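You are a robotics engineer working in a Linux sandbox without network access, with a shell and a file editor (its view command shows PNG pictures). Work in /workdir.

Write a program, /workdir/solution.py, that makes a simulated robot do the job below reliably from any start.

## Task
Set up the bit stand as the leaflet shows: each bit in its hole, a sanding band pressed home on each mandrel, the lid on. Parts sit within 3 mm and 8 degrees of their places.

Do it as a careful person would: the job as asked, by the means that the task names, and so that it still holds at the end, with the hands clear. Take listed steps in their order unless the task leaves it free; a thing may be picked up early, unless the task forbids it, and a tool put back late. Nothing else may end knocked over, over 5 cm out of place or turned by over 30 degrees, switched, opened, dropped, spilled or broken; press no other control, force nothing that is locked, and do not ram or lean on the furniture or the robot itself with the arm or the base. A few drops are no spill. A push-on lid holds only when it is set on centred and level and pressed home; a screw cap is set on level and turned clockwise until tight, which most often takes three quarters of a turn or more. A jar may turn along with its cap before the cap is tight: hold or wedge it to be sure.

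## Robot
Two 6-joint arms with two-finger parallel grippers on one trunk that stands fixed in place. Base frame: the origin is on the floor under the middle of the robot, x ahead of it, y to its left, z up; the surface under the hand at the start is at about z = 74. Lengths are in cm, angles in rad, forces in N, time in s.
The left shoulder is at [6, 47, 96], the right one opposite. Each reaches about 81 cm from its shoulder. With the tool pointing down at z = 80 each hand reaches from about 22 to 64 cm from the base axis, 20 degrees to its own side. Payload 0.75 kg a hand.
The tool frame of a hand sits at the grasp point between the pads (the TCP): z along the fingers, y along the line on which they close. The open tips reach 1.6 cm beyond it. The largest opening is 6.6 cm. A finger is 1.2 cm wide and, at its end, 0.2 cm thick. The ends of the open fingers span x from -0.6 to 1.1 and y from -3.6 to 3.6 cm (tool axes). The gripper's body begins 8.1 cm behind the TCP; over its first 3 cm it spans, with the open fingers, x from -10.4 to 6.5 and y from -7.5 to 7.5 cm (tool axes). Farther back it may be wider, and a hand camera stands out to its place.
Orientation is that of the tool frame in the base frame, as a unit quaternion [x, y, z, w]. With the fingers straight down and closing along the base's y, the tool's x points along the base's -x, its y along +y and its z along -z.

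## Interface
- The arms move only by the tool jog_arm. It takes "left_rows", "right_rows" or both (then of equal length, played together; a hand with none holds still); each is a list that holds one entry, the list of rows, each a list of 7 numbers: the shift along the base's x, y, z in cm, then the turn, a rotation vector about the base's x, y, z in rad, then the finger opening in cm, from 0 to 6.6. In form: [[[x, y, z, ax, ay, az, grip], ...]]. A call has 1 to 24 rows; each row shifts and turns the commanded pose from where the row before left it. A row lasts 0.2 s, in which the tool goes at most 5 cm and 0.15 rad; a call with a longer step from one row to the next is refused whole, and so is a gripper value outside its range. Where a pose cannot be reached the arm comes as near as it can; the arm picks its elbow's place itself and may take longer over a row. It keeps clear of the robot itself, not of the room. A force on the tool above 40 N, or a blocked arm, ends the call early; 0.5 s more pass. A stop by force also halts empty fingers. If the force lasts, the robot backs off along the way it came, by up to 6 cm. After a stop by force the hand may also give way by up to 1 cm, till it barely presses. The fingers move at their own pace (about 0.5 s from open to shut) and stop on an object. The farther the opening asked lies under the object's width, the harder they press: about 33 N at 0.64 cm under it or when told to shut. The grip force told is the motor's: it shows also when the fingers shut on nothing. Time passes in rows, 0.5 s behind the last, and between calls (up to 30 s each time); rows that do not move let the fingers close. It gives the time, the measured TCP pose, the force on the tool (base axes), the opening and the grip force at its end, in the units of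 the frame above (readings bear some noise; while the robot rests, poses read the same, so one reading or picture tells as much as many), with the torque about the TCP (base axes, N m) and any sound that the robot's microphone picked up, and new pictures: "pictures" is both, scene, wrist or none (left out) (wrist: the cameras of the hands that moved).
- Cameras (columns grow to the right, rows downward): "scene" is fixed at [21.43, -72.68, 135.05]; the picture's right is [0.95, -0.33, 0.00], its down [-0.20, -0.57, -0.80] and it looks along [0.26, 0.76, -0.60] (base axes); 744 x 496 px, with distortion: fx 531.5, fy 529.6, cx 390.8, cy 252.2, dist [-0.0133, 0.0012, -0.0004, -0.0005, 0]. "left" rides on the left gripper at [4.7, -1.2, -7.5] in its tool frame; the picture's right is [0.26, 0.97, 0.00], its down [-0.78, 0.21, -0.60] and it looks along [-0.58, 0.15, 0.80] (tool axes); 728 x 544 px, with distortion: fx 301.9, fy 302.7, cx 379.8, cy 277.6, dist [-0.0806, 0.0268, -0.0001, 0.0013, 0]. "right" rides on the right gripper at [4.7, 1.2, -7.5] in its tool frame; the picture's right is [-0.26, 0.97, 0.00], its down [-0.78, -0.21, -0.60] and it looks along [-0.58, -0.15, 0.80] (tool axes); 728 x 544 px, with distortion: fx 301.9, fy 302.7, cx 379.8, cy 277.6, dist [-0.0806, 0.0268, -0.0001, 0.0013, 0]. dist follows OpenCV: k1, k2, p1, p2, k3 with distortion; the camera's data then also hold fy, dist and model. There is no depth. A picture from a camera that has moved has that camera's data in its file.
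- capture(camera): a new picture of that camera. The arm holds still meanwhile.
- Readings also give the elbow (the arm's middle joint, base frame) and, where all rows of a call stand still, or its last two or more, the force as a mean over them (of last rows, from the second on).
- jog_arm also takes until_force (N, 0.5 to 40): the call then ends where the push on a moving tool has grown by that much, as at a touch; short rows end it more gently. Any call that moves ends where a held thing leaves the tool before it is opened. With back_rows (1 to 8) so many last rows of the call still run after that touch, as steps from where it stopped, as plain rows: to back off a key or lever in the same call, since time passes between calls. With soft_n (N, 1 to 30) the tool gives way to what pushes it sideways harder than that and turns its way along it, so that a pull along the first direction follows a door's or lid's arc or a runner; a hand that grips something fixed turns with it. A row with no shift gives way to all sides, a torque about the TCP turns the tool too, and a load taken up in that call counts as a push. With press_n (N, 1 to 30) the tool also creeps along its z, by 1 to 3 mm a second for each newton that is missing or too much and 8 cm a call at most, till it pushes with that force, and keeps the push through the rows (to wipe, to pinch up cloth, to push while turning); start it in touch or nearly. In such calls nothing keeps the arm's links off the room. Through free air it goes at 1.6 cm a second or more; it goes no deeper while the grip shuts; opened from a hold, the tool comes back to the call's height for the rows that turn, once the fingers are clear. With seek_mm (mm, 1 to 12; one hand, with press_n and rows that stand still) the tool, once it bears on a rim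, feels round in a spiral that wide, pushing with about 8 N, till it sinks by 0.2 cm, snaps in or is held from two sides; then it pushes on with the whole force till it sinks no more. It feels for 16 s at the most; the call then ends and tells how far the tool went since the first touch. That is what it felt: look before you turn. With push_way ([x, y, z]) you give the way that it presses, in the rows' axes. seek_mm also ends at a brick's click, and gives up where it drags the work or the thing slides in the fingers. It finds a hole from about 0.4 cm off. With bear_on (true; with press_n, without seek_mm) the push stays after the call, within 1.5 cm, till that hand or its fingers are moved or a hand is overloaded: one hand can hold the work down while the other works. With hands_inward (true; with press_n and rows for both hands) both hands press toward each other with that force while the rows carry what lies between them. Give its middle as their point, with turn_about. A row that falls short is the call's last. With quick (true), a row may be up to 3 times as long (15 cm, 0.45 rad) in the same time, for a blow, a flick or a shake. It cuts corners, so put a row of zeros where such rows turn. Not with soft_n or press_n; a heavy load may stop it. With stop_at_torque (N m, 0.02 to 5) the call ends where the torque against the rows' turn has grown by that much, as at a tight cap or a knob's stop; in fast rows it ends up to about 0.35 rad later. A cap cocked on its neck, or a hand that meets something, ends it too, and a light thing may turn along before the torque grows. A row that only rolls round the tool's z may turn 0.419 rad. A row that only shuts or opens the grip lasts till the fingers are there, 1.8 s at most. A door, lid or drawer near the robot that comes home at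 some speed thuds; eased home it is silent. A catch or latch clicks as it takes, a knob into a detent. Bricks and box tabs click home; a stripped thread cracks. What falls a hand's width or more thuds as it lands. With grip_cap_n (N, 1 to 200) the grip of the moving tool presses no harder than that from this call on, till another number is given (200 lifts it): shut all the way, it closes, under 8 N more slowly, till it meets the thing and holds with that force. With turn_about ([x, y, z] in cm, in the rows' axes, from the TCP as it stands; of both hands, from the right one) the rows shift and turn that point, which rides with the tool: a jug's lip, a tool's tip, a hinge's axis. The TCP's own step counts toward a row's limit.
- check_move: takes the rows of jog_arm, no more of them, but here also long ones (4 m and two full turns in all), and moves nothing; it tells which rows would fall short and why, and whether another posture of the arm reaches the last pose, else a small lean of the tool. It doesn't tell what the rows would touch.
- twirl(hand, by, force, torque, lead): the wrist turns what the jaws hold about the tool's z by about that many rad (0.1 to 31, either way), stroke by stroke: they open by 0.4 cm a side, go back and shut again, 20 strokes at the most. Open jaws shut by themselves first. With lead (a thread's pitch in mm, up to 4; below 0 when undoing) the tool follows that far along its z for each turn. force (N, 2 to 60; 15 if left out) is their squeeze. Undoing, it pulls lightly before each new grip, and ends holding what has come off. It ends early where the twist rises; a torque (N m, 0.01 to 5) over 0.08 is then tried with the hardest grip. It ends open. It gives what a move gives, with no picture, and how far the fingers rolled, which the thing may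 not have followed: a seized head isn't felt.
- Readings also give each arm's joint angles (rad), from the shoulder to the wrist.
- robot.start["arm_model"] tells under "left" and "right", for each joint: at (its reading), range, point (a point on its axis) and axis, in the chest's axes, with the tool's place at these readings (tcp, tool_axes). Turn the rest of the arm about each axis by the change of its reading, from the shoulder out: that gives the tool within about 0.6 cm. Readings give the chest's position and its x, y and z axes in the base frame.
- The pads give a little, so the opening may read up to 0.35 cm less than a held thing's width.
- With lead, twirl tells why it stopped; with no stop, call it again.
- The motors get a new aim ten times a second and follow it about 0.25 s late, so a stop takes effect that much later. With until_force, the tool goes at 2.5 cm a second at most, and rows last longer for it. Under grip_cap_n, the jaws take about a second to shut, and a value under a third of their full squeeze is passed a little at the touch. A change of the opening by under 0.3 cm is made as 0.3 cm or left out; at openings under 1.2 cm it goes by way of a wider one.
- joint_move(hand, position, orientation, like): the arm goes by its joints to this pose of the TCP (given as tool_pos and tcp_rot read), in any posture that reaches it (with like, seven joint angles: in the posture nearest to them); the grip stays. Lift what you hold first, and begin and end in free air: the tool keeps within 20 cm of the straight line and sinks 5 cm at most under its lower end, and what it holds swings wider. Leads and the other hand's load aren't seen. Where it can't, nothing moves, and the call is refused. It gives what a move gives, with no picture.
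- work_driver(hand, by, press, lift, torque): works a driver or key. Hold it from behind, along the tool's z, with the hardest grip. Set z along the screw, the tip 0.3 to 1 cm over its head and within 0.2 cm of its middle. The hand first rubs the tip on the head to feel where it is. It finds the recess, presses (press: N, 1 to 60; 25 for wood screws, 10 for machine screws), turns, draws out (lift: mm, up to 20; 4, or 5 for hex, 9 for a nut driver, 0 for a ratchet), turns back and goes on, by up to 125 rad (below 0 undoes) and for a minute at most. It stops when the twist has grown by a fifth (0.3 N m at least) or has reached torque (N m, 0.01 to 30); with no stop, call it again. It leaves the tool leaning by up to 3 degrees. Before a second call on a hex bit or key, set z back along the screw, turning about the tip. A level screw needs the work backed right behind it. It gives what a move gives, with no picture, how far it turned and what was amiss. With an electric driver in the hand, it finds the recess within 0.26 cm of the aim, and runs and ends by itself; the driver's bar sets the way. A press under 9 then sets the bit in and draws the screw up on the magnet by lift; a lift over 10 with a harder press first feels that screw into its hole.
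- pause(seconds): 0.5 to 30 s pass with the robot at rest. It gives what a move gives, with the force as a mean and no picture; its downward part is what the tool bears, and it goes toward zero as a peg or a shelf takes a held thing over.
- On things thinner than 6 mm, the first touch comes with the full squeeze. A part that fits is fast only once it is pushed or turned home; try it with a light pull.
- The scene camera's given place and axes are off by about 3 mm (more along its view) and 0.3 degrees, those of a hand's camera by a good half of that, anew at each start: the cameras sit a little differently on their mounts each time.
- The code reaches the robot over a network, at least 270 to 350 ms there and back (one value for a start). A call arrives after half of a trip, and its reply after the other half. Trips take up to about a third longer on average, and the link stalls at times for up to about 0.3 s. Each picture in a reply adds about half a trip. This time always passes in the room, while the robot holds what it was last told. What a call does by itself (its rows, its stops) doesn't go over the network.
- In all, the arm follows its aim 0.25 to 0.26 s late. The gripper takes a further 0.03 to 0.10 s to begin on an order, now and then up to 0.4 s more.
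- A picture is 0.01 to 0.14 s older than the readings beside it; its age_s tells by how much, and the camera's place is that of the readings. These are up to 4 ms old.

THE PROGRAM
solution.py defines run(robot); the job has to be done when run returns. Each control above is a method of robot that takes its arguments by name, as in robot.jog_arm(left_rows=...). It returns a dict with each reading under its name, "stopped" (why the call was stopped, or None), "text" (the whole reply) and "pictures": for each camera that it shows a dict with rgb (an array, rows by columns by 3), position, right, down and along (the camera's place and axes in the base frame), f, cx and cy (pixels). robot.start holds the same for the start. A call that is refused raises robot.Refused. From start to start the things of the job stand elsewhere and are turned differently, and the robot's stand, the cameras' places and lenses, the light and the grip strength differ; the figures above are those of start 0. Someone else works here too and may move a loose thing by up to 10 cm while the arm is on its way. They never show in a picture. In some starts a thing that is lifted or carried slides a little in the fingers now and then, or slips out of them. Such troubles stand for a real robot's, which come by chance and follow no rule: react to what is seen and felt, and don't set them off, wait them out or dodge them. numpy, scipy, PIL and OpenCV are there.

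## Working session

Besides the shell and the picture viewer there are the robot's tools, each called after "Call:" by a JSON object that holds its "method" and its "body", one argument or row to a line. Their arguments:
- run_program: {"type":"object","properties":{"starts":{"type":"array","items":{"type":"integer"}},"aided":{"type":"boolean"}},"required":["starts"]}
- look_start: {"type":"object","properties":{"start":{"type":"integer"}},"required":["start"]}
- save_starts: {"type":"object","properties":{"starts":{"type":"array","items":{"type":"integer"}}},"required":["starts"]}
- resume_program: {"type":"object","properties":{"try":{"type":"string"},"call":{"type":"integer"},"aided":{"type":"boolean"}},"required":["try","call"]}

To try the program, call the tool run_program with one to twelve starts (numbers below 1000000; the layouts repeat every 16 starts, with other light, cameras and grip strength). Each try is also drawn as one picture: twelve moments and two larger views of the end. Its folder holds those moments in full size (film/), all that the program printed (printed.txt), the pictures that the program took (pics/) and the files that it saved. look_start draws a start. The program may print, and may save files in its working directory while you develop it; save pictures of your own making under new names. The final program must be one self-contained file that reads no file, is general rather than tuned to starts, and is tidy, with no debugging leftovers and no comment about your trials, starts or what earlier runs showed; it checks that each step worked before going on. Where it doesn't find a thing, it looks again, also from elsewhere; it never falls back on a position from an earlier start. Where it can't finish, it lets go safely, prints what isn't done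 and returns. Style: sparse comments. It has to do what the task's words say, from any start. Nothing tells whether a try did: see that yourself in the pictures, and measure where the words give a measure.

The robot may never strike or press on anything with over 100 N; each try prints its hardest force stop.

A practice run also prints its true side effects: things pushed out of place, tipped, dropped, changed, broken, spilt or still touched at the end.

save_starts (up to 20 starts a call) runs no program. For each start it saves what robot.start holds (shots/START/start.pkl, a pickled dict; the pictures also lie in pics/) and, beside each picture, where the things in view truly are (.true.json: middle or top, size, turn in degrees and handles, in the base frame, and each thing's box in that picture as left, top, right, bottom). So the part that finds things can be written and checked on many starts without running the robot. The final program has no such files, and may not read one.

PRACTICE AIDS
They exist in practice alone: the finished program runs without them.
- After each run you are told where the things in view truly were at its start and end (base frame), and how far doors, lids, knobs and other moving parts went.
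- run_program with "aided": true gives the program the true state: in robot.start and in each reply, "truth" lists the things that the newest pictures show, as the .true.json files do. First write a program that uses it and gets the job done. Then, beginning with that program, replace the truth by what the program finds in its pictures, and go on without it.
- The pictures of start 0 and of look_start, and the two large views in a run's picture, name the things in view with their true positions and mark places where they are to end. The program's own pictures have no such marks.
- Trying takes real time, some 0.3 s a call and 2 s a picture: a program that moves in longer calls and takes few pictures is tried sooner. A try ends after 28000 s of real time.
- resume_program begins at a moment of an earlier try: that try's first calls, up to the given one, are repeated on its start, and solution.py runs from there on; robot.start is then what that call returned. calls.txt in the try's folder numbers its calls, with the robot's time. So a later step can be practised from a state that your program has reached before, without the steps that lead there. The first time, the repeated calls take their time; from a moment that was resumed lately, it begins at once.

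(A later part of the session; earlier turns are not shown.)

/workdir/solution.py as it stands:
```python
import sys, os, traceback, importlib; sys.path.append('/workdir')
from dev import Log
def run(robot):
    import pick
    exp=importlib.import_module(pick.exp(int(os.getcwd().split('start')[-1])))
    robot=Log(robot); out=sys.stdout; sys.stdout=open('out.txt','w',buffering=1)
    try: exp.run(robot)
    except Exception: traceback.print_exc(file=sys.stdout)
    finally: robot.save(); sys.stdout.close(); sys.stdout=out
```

```bash
cd /workdir && cp core.py solution.py && sed -n 560,1130p core.py
```

```text
            S = turn(np.clip(0.5 * twist, -0.01, 0.01) * (norm(twist) > 0.005))
            if felt > patience or norm(self.aim_p - self.read('tool_pos')) > 4 or self.swivel(S, local, move):
                break
        return False

    def centre(self, local, goal):
        """Nudges a point of the tool along the fingers' closing line until it is level with a goal."""
        for _ in range(10):
            line = self.pose()[1][:, 1]
            miss = (goal - self.point(local)) @ line
            if abs(miss) < 0.07 or self.shift(np.clip(0.8 * miss, -0.15, 0.15) * line):
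                break

    def rock(self, local):
        """Leans the tool a little to every side about one of its points."""
        p, R = self.aim_p, self.aim_R
        leans = [turn(0.06 * rz(a)[:, 0]) for a in np.arange(9) * np.pi / 2] + [np.eye(3)]
        self.send(self.rows_through([(p + (np.eye(3) - S) @ R @ local, S @ R) for S in leans for _ in range(2)]))

    def press(self, local, force):
        """Bears straight down with a point of the tool, up to a force. Ends early when something snaps home."""
        start, way = self.point(local), [(self.aim_p, self.aim_R)]
        _, _, points, axes = self.forward(self.joints())
        strain = -np.cross(axes, start - points)[:, 2] / STIFFNESS
        for _ in range(int(force)):
            miss = start - self.point(local)
            if self.link.snapped or self.push() > force or miss[2] > 1:
                break
            p, R = self.forward(self.inverse(self.aim_p, self.aim_R) + 1.6 * strain)[:2]
            way.append((p + np.clip(0.6 * miss, -0.25, 0.25) * [1, 1, 0], R))
            if self.send(self.rows_through(way[-1:] * 2)):
                return
        for pose in way[::-3] + way[:1]:
            if self.push() < 3 or self.send(self.rows_through([pose])):
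                break

    def rise(self, height):
        """Lifts the tool and lets it down a little, so that it is ready to sink again."""
        self.lift(height + 0.7)
        self.shift(-1.6 * UP)
        self.tare()

    def tare(self):
        self.free = self.read('contact_force')[2]

    def push(self):
        return self.read('contact_force')[2] - self.free

    def set_grip(self, opening, **options):
        self.grip = opening
        self.send([[0, 0, 0, 0, 0, 0, opening]] * 3, **options)
        return self.width()

    def camera(self, p, R):
        return R @ self.cam_R, p + R @ self.cam_p

    def seat_camera(self, picture):
        """Finds the camera's seat on its mount from the outline of the fingers."""
        view = View(picture, self.cam_R, self.cam_p)
        height, width = view.hidden.shape
        view.hidden[int(0.8 * height):] = view.hidden[:, :width // 5] = view.hidden[:, -width // 6:] = 1
        wedges = Shape(finger_pieces(self.width())[::3])
        x, score, _, _ = fit([view], wedges, lambda x: (wedges.V - view.o - x[:3]) @ turn(x[3:]) + view.o,
                             [0.2] * 3 + [0.003] * 3, reaches=(20, 14, 9, 5, 3, 2, 2))
        if score > 0.8:
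            self.cam_p, self.cam_R = self.cam_p + x[:3], turn(x[3:]) @ self.cam_R
        self.lens = View(picture, self.cam_R, self.cam_p)
        pixels = self.lens.rgb[:height // 3:4, ::4].reshape(-1, 3)
        self.gain = 190 / np.median(pixels[pixels.sum(1) > np.percentile(pixels.sum(1), 40)], axis=0)


class Link:
    """The robot, with its newest readings."""

    def __init__(self, robot):
        self.robot, self.reply, self.snapped = robot, robot.start, False

    def jog(self, **arguments):
        try:
            self.reply = self.robot.jog_arm(**arguments)
        except self.robot.Refused as reason:
            raise Trouble(f'a move was refused: {reason}')
        self.snapped |= any(sound in str(self.reply.get('heard')) for sound in ('snap', 'click'))
        return self.reply['stopped']

    def pictures(self, arms):
        self.jog(pictures='wrist', **{f'{arm.side}_rows': [[[0, 0, 0, 0, 0, 0, arm.grip]]] for arm in arms})
        return [self.reply['pictures'][arm.side] for arm in arms]


# ---------------------------------------------------------------- things and the arms' calibration

class Thing:
    """Its frame lies at the middle of its foot, and rides on its carrier: a hand, another thing or None."""

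    def __init__(self, kind, t, R=np.eye(3), carrier=None, colour=None):
        self.kind, self.colour, self.name = kind, colour, colour or kind
        self.sunk, self.hole, self.score = 0.0, None, 0.0
        self.keyed = kind != 'band'  # whether it is known which end is the foot
        self.put(np.array(t, float), R, carrier)

    def __str__(self):
        return f'{self.colour} band' if self.colour else self.kind

    def pose(self):
        if self.carrier is None:
            return self.t, self.R
        p, R = self.carrier.pose()
        return p + R @ self.t, R @ self.R

    def put(self, t, R, carrier):
        p, S = (np.zeros(3), np.eye(3)) if carrier is None else carrier.pose()
        self.t, self.R, self.carrier = (t - p) @ S, S.T @ R, carrier

    def plant(self, holder, hole):
        """Stands a bit in a hole of the board or the base."""
        top, self.sunk = (DECK, BORE_DEPTH) if holder.kind == 'base' else (FOAM, SLOT_DEPTH)
        self.put(holder.at(hole, top - self.sunk), np.eye(3), holder)
        self.hole = hole

    def on(self, kind):
        return isinstance(self.carrier, Thing) and self.carrier.kind == kind

    def flip(self):
        self.t, self.R = self.t + BAND_LENGTH * self.R[:, 2], self.R @ np.diag([1.0, -1, -1])

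    def at(self, *local):
        t, R = self.pose()
        return t + R @ np.r_[(0, 0, *np.hstack(local))[-3:]]

    def axis(self):
        return self.pose()[1][:, 2]

    def stands(self):
        return abs(self.axis()[2]) > 0.7

    def yaw(self):
        return bearing(self.pose()[1][:, 0 if self.stands() else 2])

    def shape(self, eye):
        if self.kind in HEADS:
            return bit_shape(self.kind, self.sunk)
        if self.kind in ('base', 'band'):
            return band_shape(self.colour) if self.colour else base_shape(eye)
        return {'board': board_shape, 'tray': tray_shape, 'lid': lid_shape}[self.kind]()

    def model(self, eye=1e3 * UP):
        t, R = self.pose()
        shape = self.shape((eye - t) @ R)
        return shape, shape.V @ R.T + t

    def blocks(self):
        """Upright blocks round the thing: middle, x axis, half sizes and top."""
        shape, V = self.model()
        frame = rz(self.yaw())
        for a, b in list(zip(shape.first, shape.first[1:]))[:{'band': 1, 'base': 2, 'board': 2}.get(self.kind)]:
            low, high = (V[a:b] @ frame).min(0), (V[a:b] @ frame).max(0)
            yield [*(frame @ (low + high) / 2)[:2], *frame[:2, 0], *(high - low)[:2] / 2, high[2]]

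    def refine(self, views, sigma, pivot, frame=np.eye(3), reaches=(4, 3, 2, 1.5)):
        """Fits shifts along and turns about the frame's axes, and gives the share of the outline that was found."""
        (t, R), c = self.pose(), self.at(pivot)
        shape, V = self.model(views[0].o)
        x, score, _, _ = fit(views, shape, lambda x: (V - c) @ turn(frame @ x[3:]).T + c + frame @ x[:3],
                             np.maximum(sigma, 1e-5), reaches=reaches, step=1.5)
        S = turn(frame @ x[3:])
        self.put(S @ (t - c) + c + frame @ x[:3], S @ R, self.carrier)
        return score

    def middle(self):
        return self.at((LENGTH[self.kind] + self.sunk) / 2)

    def move_over(self, point):
        self.put(self.at(0) + (point - self.middle()) * [1, 1, 0], self.pose()[1], self.carrier)

    def follow(self, view, reach):
        """Shifts it at its height to where its outline matches best, within some pixels."""
        self.move_over(view.on_plane(view.pix(self.middle()) + view.match(*self.model(view.o), reach)[0], self.middle()[2])[0])

    def offset(self, view, sigma):
        """How far from its place it seems to be in a view, and the share of its outline that was found there."""
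        shape, V = self.model(view.o)
        middle = V.mean(0)
        starts = [depth * unit(middle - view.o) for depth in (0, sigma, -sigma, 2 * sigma)]
        if self.sunk:
            starts.append(view.o - middle + norm(middle - view.o) * view.rays(view.pix(middle) + view.match(shape, V, 27)[0])[0])
        fits = [fit([view], shape, lambda x: V + x, [sigma] * 3, start, (8, 6, 4, 3, 2, 1.5), 1.5) for start in starts]
        return max(fits, key=lambda f: f[1])[:2]

    def trace(self, view, spread, reaches=(8, 6, 4, 3, 2, 1.5)):
        """Fits its place and turn at its height. Gives the score, and how much farther off its size makes it seem."""
        (t, R), c = self.pose(), self.middle()
        shape, V = self.model(view.o)
        frame = np.c_[np.eye(3)[:, :2], unit(c - view.o)]
        x, score, _, _ = fit([view], shape, lambda x: (V - c) @ rz(x[3]).T + c + frame @ x[:3],
                             [spread, spread, 0.5, 1e-5 if self.stands() else 0.15], reaches=reaches, step=1.5)
        self.put(rz(x[3]) @ (t - c) + view.on_plane(view.pix(c + frame @ x[:3]), c[2])[0], rz(x[3]) @ R, self.carrier)
        return score, x[2]

    def exposure(self, view):
        """The share of its outline that is not hidden in a view."""
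        bare, (shape, V) = copy.copy(view), self.model(view.o)
        bare.solids, bare.sees = [], lambda uv: np.ones(len(uv), bool)
        return len(view.outline(shape, V)[0]) / max(len(bare.outline(shape, V)[0]), 12)


LOOSE, ROUGH = [1, 1, 1, 0.05, 0.05, 0.05], [0.4, 0.4, 0.4, 0.02, 0.02, 0.02]
NUDGED, KNOWN = [0.4, 0.4, 0.15, 0.005, 0.005, 0.02], [0.15, 0.15, 0.15, 0.005, 0.005, 0.005]


class Sight:
    """Where a thing seems to be in one view, fitted from a guess that may be off by some pixels."""

    def __init__(self, view, thing, search, sigma):
        self.thing, self.score = thing, -1.0
        t, R = thing.pose()
        self.descend(view, t, R, search, sigma)
        for depth in (1.5, -1.5, 3, -3) if search else ():
            if self.score < 0.6:
                self.descend(view, t + depth * sigma[2] * unit(t - view.o), R, search, sigma)
        for length, enough in ((0.8, 0.6), (0.4, 0.8)) if search else ():  # the edge of a shadow may have caught the fit
            for way in np.arange(4) * np.pi / 2:
                if 0.15 < self.score < enough:
                    self.descend(view, self.t + length * self.R @ rz(way)[:, 0], self.R, 0, sigma)
        if search and self.score < 0.8:
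            self.descend(view, t, R, 0, sigma)

    def descend(self, view, t, R, search, sigma):
        if search:
            shape, middle = self.thing.shape((view.o - t) @ R), view.pix(t + 2 * UP)
            S = swing(*view.rays([middle, middle + view.match(shape, shape.V @ R.T + t, search, 2)[0]]))
            t, R = S @ (t - view.o) + view.o, S @ R
        for reaches in ((10, 8, 6, 4), (3, 2, 2)) if search else ((5, 3, 2, 2),):
            shape = self.thing.shape((view.o - t) @ R)
            V = shape.V @ R.T
            x, score, cover, count = fit([view], shape, lambda x: V @ turn(x[3:]).T + t + x[:3], sigma, reaches=reaches)
            t, R = t + x[:3], turn(x[3:]) @ R
        if score > self.score:
            self.t, self.R, self.score, self.cover, self.count = t, R, score, cover, count

    def good(self):
        return self.score > (0.47 if self.thing.kind == 'base' else 0.42) and self.count > 60


class Calibration:
    """Finds the joints' offsets from sights of flat things, which mostly stay put between sights."""

    PRIOR = np.array([0.025, 0.02, 0.02, 0.06, 0.03, 0.04])

    def __init__(self, arms):
        self.arms, self.sights = arms, []

    def add(self, arm, sight):
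        p, R = arm.pose()
        q = arm.joints()
        sight.arm, sight.q, sight.rest = arm, q, arm.read('tool_pos') - arm.forward(q)[0]
        sight.local_t, sight.local_R = (sight.t - p) @ R, R.T @ sight.R
        sight.place = np.r_[sight.t[:2], bearing(sight.R[:, 0])]
        known = len([s for s in self.sights if s.arm is arm]) >= 8
        shift = np.r_[sight.t[:2] - sight.thing.at(0)[:2], 10 * wrap(sight.place[2] - sight.thing.yaw())]
        sight.moved = norm(shift) > (0.5 if known else 4)
        self.sights.append(sight)
        del self.sights[20:-30]
        for k in range(6):
            self.improve(k > 1)
        sight.thing.put(np.r_[sight.place[:2], TABLE], rz(sight.place[2]), None)

    def improve(self, robust):
        size = 12 + 3 * len(self.sights)
        H, g = np.zeros((size, size)), np.zeros(size)

        def term(columns, J, miss, noise, tail):
            W = np.linalg.inv(noise)
            if tail:
                W = W / (1 + miss @ W @ miss / tail)
            H[np.ix_(columns, columns)] += J.T @ W @ J
            g[columns] -= J.T @ W @ miss

        for k, arm in enumerate(self.arms):
            term(6 * k + np.arange(6), np.eye(6), arm.offsets, np.diag(self.PRIOR ** 2), 0)
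        before = {}
        for k, sight in enumerate(self.sights):
            own, loose = 12 + 3 * k + np.arange(3), sight is self.sights[-1] and not robust
            p, R, points, axes = sight.arm.forward(sight.q + sight.arm.offsets)
            t = p + sight.rest + R @ sight.local_t
            sight.miss = np.r_[t - [*sight.place[:2], TABLE], rotvec(R @ sight.local_R @ rz(-sight.place[2]))]
            J = np.vstack([np.cross(axes, t - points).T, axes.T])
            noise = 4 * sight.cover + J @ J.T * 0.001 ** 2 + np.diag([0.03] * 3 + [0.002] * 3) ** 2
            term(np.r_[6 * self.arms.index(sight.arm) + np.arange(6), own], np.c_[J, -np.eye(6)[:, [0, 1, 5]]],
                 sight.miss, noise, 0 if loose else 15)
            if sight.thing in before:
                place, columns = before[sight.thing]
                step = sight.place - place
                step[2] = wrap(step[2])
                if not sight.moved and norm(step * [1, 1, 10]) < 4:
                    term(np.r_[own, columns], np.c_[np.eye(3), -np.eye(3)], step,
                         np.diag([0.03, 0.03, 0.003]) ** 2, 0 if loose else 6)
            before[sight.thing] = sight.place, own
        change = np.linalg.solve(H, g)
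        for k, arm in enumerate(self.arms):
            arm.offsets = arm.offsets + change[6 * k:6 * k + 6]
        for sight, step in zip(self.sights, change[12:].reshape(-1, 3)):
            sight.place = sight.place + step


# ---------------------------------------------------------------- finding things

NEAR, FAR, SIDE = 27.0, 66.0, 52.0
CELL = 0.4
GRID = np.stack(np.meshgrid(np.arange(NEAR - 6, FAR + 10, CELL), np.arange(-SIDE, SIDE, CELL), indexing='ij'), -1)
FOOTPRINT = {'base': (8, 4.6), 'board': (9, 5.5), 'tray': (9.5, 8.5), 'lid': (7.55, 4.15)}


def beyond_wall(points):
    """How far points reach into the leaflet's place at the back of the table."""
    return np.where(np.abs(points[..., 1] - 5) < 27, points[..., 0] - FAR - 0.3 * (points[..., 2] - TABLE), -10)


def top_view(view, z):
    """The picture laid flat at a height, and where it shows the table's working part."""
    X = np.dstack([GRID, np.full(GRID.shape[:2], z)])
    uv = view.pix(X)
    seen = view.sees(uv.reshape(-1, 2)).reshape(uv.shape[:2]) & (unit(X - view.o) @ view.R[:, 2] > 0.55)
    return view.sample(uv), seen & (GRID[..., 0] > NEAR) & (GRID[..., 0] < FAR + 2)


def find_flat(view, kind):
    """Likely places of the base, the bit board or the band tray, best first."""
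    rgb, seen = top_view(view, TABLE + {'base': 1.8, 'board': 1.5, 'tray': TRAY}[kind])
    grey = rgb.mean(-1) + 1
    if kind == 'base':
        mark = np.clip(((rgb[..., 0] - rgb[..., 1:].mean(-1)) / grey - 0.04) / 0.1, 0, 1)
    else:
        share = grey / np.percentile(grey[seen], 70) if seen.any() else grey
        dark = np.clip((0.5 - share) / 0.15, 0, 1)
        mark = dark if kind == 'board' else np.clip((0.85 - share) / 0.1, 0, 1) - dark
    a, b = (7.2, 3.4) if kind == 'board' else FOOTPRINT[kind]
    s = np.arange(-36, 37) * CELL
    found = []
    for yaw in np.arange(0, np.pi, np.pi / 36):
        x, y = np.moveaxis(np.stack(np.meshgrid(s, s, indexing='ij'), -1) @ rz(yaw)[:2, :2], -1, 0)
        out = np.maximum(np.abs(x) - a, np.abs(y) - b)
        inside = (out < 0) & (out > (-1.0 if kind == 'base' else -3.0))
        around = (out > 0.6) & (out < 2.5) | (out < -2) & (kind == 'base')
        means = []
        for zone in (inside, around):
            total, count = (cv2.filter2D(np.float32(m), -1, np.float32(zone / zone.sum()), borderType=cv2.BORDER_CONSTANT)
                            for m in (mark * seen, seen))
            means.append(total / np.maximum(count, 0.6 if zone is inside else 0.3))
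        score = means[0] - means[1]
        k = np.unravel_index(score.argmax(), score.shape)
        found.append((score[k], np.r_[GRID[k], TABLE], yaw))
    score, t, yaw = max(found, key=lambda f: f[0])
    if score < 0.15:
        return []
    ways = {'base': 2, 'board': 1, 'tray': 4}[kind]
    return [Thing(kind, t, rz(yaw + 2 * np.pi * k / ways)) for k in range(ways)]


def label_shown(view, t, R):
    """How much pinker the deck is where the label should be than across from it."""
    spots = np.c_[np.linspace(-1.2, 1.2, 7), np.full(7, -3.1), np.full(7, DECK)]
    pink = []
    for side in (1, -1):
        uv = view.pix(spots * [1, side, 1] @ R.T + t)
        rgb = view.sample(uv)[view.sees(uv)]
        pink.append(np.median((rgb[:, 0] - rgb[:, 1]) / (rgb.mean(1) + 1)) if len(rgb) > 1 else 0.12)
    return pink[0] - pink[1]


def pegs_shown(view, t, R):
    """How many of the tray's pegs show as dark spots."""
    count = 0
    for at in PEGS:
        uv = view.pix(np.vstack([[*at, 1.1], ring(0.9, TRAY, at, 8)]) @ R.T + t)
        grey = view.sample(uv).mean(1)
        count += view.sees(uv).all() and grey[0] < 0.85 * np.median(grey[1:])
    return count


def tint_gap(a, b):
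    return np.hypot(wrap(bearing(a) - bearing(b)) / 0.1, np.log((norm(np.array(a)) + 0.01) / norm(np.array(b))) / 0.3)


def tinted(view, name):
    tint = np.array(TINTS[name])
    along, across = view.tints @ unit(tint), view.tints @ unit(tint[::-1] * [1, -1])
    return (along > 0.5 * norm(tint)) & (np.abs(across) < 0.35 * along) & (view.hidden == 0)


def patches(view, name):
    """The patches of a view that have a thing's tint, as masks with their middles."""
    _, labels, stats, middles = cv2.connectedComponentsWithStats(np.uint8(tinted(view, name)))
    for k in np.flatnonzero(stats[1:, 4] > 15) + 1:
        own = view.tints[labels == k]
        core = np.median(own[norm(own) >= np.median(norm(own))], axis=0)
        if tint_gap(core, TINTS[name]) < 0.4 + min(tint_gap(core, other) for other in TINTS.values()):
            yield labels == k, middles[k]


def overlap(view, shape, V, patch):
    """How well a patch agrees with a shape that should be in full view."""
    inside = view.cover(shape, V, 0) > 0
    return (inside & patch).sum() / (inside | patch).sum() * view.sees(view.pix(V)).mean()


def colour_match(view, band, middles, axes):
    """How well a band would cover its colour in a view, for each of some middles and axes near its own."""
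    s = np.linspace(-1.4, 1.4, 36)
    points = band.middle() + box(s, s, [0]) @ swing(UP, band.middle() - view.o).T
    uv, rays = view.pix(points), unit(points - view.o)
    colour = view.sample(uv, np.float32(tinted(view, band.colour))) > 0.5
    known = view.sees(uv) & (colour | ~np.any([crosses(view.o, points + rays, planes) for planes in view.solids], 0))
    eyes, rays, colour = view.o - middles, rays[known], colour[known]
    height, slope = (eyes * axes).sum(1)[:, None], axes @ rays.T + 1e-9
    a, b, c = np.maximum(1 - slope ** 2, 1e-9), eyes @ rays.T - height * slope, norm(eyes)[:, None] ** 2 - height ** 2
    ends = np.sort([(end * BAND_LENGTH / 2 - height) / slope for end in (-1, 1)], 0)
    nearest, *rims = (a * t * t + 2 * b * t + c for t in (np.clip(-b / a, *ends), *ends))
    hit = (nearest < BAND_RADIUS ** 2) & (np.maximum(*rims) > BAND_BORE ** 2)
    return (hit & colour).sum(1) / ((hit | colour).sum(1) + 20)


def lying_bit(kind, middle, yaw, carrier=None):
    """A bit that lies over a point of a surface."""
    height, slope = REST[kind]
    R = rz(yaw) @ ry(np.pi / 2 - slope)
    return Thing(kind, middle - R[:, 2] * [1, 1, 0] * LENGTH[kind] / 2 + height * UP, R, carrier)


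def bit_marks(view, kind, count=8):
    """Pixels and turns at which a view has fine detail in the shape of a lying bit, and how plainly."""
    s = np.arange(-24, 24, 0.1)
    X = np.stack(np.meshgrid(s, s, [0], indexing='ij'), -1)[:, :, 0] + view.on_plane(view.c * [1, 0.7], TABLE + 0.4)
    uv = view.pix(X)
    seen = view.sees(uv.reshape(-1, 2)).reshape(uv.shape[:2]) & (unit(X - view.o) @ view.R[:, 2] > 0.55) & (beyond_wall(X) < 0.5)
    rgb = view.sample(uv)
    smooth = cv2.medianBlur(np.uint8(np.clip(rgb, 0, 255)), 21).astype(np.float32)
    detail = np.float32(np.clip(norm(rgb - smooth) / (smooth.mean(-1) + 40) / 0.3, 0, 1))
    if norm(np.array(TINTS[kind])) > 0.1:
        head = view.sample(uv, np.float32(tinted(view, kind)))
    else:
        head = detail * np.where(norm(view.sample(uv, view.tints)) < 0.1, np.float32(1), np.float32(0.5))

    def zone(V):
        return cv2.fillConvexPoly(np.zeros((81, 81), np.float32), cv2.convexHull(np.int32(np.rint(V[:, 1::-1] * 10 + 40))), 1)

    def mean(image, where):
        return cv2.filter2D(image, -1, where / where.sum())

    yaws, scores = np.arange(0, 2 * np.pi, np.pi / 24), []
    for yaw in yaws:
        shape, V = lying_bit(kind, np.zeros(3), yaw).model()
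        shank, crown = (zone(part) for part in np.split(V, shape.first[1:2]))
        around = np.sign(cv2.dilate(shank + crown, np.ones((13, 13)))) - np.sign(cv2.dilate(shank + crown, np.ones((5, 5))))
        onward = [mean(detail, zone(box(x, (-0.1, 0.1), [0]) @ rz(yaw).T)) for x in ((2.6, 3.6), (-2.6, -3.6))]
        scores.append(np.sqrt(np.maximum(mean(detail * seen, shank) * mean(head * seen, crown), 0))
                      - mean(detail * seen, around) - 0.3 * sum(onward))
    best, turns = np.max(scores, 0), yaws[np.argmax(scores, 0)]
    peaks = np.argwhere((best > 0.1) & (best >= cv2.dilate(best, np.ones((9, 9)))))
    return [(uv[i, j], turns[i, j], best[i, j]) for i, j in sorted(peaks, key=lambda k: -best[tuple(k)])[:count]]


def likeness(view, bit):
    """What speaks for a supposed bit: its colours. And against it: a line that goes on past its ends, or a dark strip."""
    (t, R), onward = bit.pose(), []
    for start in (-1.8, LENGTH[bit.kind] + 0.4):
        rod = Shape([(lathe((start, SHANK), (start + 1.4, SHANK)), 0, 2 * ANY)])
        _, _, _, p, n, w = view.outline(rod, rod.V @ R.T + t, 1.5)
        shift, plain = view.edges(p, n, w, 1.5) if len(p) > 7 else (0, 0.3)
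        onward.append(np.mean(plain * (np.abs(shift) < 1)))
    head, collar = (view.pix(lathe(*[(z, 0.15) for z in heights]) @ R.T + t) for heights in ((3.0, 3.6), (2.25, 2.45, 2.65)))
    if norm(np.array(TINTS[bit.kind])) > 0.1:
        return 0.4 * view.sample(head, np.float32(tinted(view, bit.kind))).mean() - max(onward)
    blue = np.clip((view.sample(collar, view.tints) @ unit(np.array(TINTS['blue']))).max() / 0.12 - 0.8, 0, 1)
    dark = np.percentile(view.sample(head).mean(1), 85) < 0.55 * np.percentile(view.rgb[::8, ::8], 70)
    return (0.6 * blue - 0.25 if bit.kind == 'flame' else -0.4 * blue) - 0.5 * dark - max(onward)


def fit_knob(view, t, sigma):
    knob = Shape(lid_shape().pieces[1:])
    x, score, _, _ = fit([view], knob, lambda x: knob.V + t + x, [sigma] * 3, reaches=(8, 6, 4, 3, 2, 1.5), step=1.5)
    return t + x, score


def spot_knob(view, locate):
    """Where the lid's foot is, going by its knob. locate gives a first guess from a pixel on the knob."""
    knob = Shape(lid_shape().pieces[1:])
    for patch, middle in patches(view, 'lid'):
        t = locate(middle)
        if NEAR < t[0] < FAR + 6 and abs(t[1]) < SIDE and overlap(view, knob, knob.V + t, patch) > 0.5:
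            t, score = fit_knob(view, t, 0.6)
            if score > 0.55:
                return t
    return None


def lid_yaw(view, t):
    """The clear lid is a little greener than both table and tray. Gives its turn, and how plainly it shows."""
    green = np.clip(cv2.GaussianBlur(view.tints @ np.float32([-1, -0.6]), (0, 0), 1.5), -0.004, 0.014)
    box = Shape(lid_shape().pieces[:1])
    around = view.cover(Shape([(lathe((0, 9.5), (LID_TOP, 9.5)), 0, ANY)]), lathe((0, 9.5), (LID_TOP, 9.5)) + t, 0) > view.hidden
    around &= norm(view.tints) < 0.08
    scores = []
    for yaw in np.arange(0, np.pi, np.pi / 60):
        inside = view.cover(box, box.V @ rz(yaw).T + t, 0)[around] > 0
        if 200 < inside.sum() < len(inside) - 200:
            scores.append((green[around][inside].mean() - green[around][~inside].mean(), yaw))
    score, yaw = max(scores, default=(0, 0))
    return yaw, score


def name_bits(views, board):
    """The kind of bit in each of the board's slots, from the tint of its head. None if a slot was not seen."""
    head = np.vstack([ring(0.13, z, n=6) for z in (4.2, 4.5, 4.8)])
    kinds = ['mandrel'] * 4 + BIT_ORDER
    gaps = []
    for slot in SLOTS:
        seen = [view.sample(uv, view.tints) for view in views for uv in [view.pix(head + board.at(slot, 0))] if view.sees(uv).all()]
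        if not seen:
            return None
        gaps.append([((np.median(np.vstack(seen), axis=0) - TINTS[kind]) ** 2).sum() for kind in kinds])
    return [kinds[k] for k in linear_sum_assignment(gaps)[1]]


# ---------------------------------------------------------------- looking and moving about

SPOTS = [(364, 130), (220, 120), (510, 120)]
SEARCH = [(42, 8), (57, 10), (42, -6), (57, -6), (40, -22), (55, -22), (40, -38), (55, -38), (40, 24), (40, 40), (58, 24), (58, 42)]
PEDESTAL = [0, 0, 1, 0, 18.2, 70, 85]
UNSEEN = [50, 0, 1, 0, 16, 50, TABLE + 7]
SLEEVE = np.vstack([4 * np.eye(3), -4 * np.eye(3), 9 * UP])


class Scene:
    def __init__(self, robot):
        self.link = Link(robot)
        self.arms = self.left, self.right = Arm(self.link, 'left'), Arm(self.link, 'right')
        self.calibration = Calibration(self.arms)
        self.things = []
        self.base = self.board = self.tray = None
        self.loose, self.surveyed = {}, False
        self.dice, self.unrest = np.random.default_rng(0), 0.0

    def other(self, arm):
        return self.right if arm is self.left else self.left

    def whim(self):
        """A small random cost, so that what has failed is next tried in another way."""
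        return self.unrest * self.dice.random()

    def blocks(self, without=()):
        fixed = [PEDESTAL] if self.surveyed else [PEDESTAL, UNSEEN]
        return np.array(fixed + [b for thing in self.things if thing not in without and thing.carrier not in self.arms
                                 for b in thing.blocks()])

    @staticmethod
    def gaps(points, blocks):
        """Sideways and upward distances of points from blocks."""
        d = points[:, None, :2] - blocks[:, :2]
        x = np.abs(d[..., 0] * blocks[:, 2] + d[..., 1] * blocks[:, 3]) - blocks[:, 4]
        y = np.abs(d[..., 1] * blocks[:, 2] - d[..., 0] * blocks[:, 3]) - blocks[:, 5]
        side = np.hypot(np.maximum(x, 0), np.maximum(y, 0)) + np.minimum(np.maximum(x, y), 0)
        return side, points[:, None, 2] - blocks[:, 6]

    def margin(self, points):
        """How far points are from the leaflet, the shelf at the table's right end and the wall at its left."""
        right = self.tray.at(0)[1] - 28 if self.tray else -46
        left = self.board.at(0)[1] + 25 if self.board else 56
        x, y = points[..., 0], points[..., 1]
        return np.min([-beyond_wall(points), np.maximum(y - right, 38 - x), left - y], axis=0)
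```

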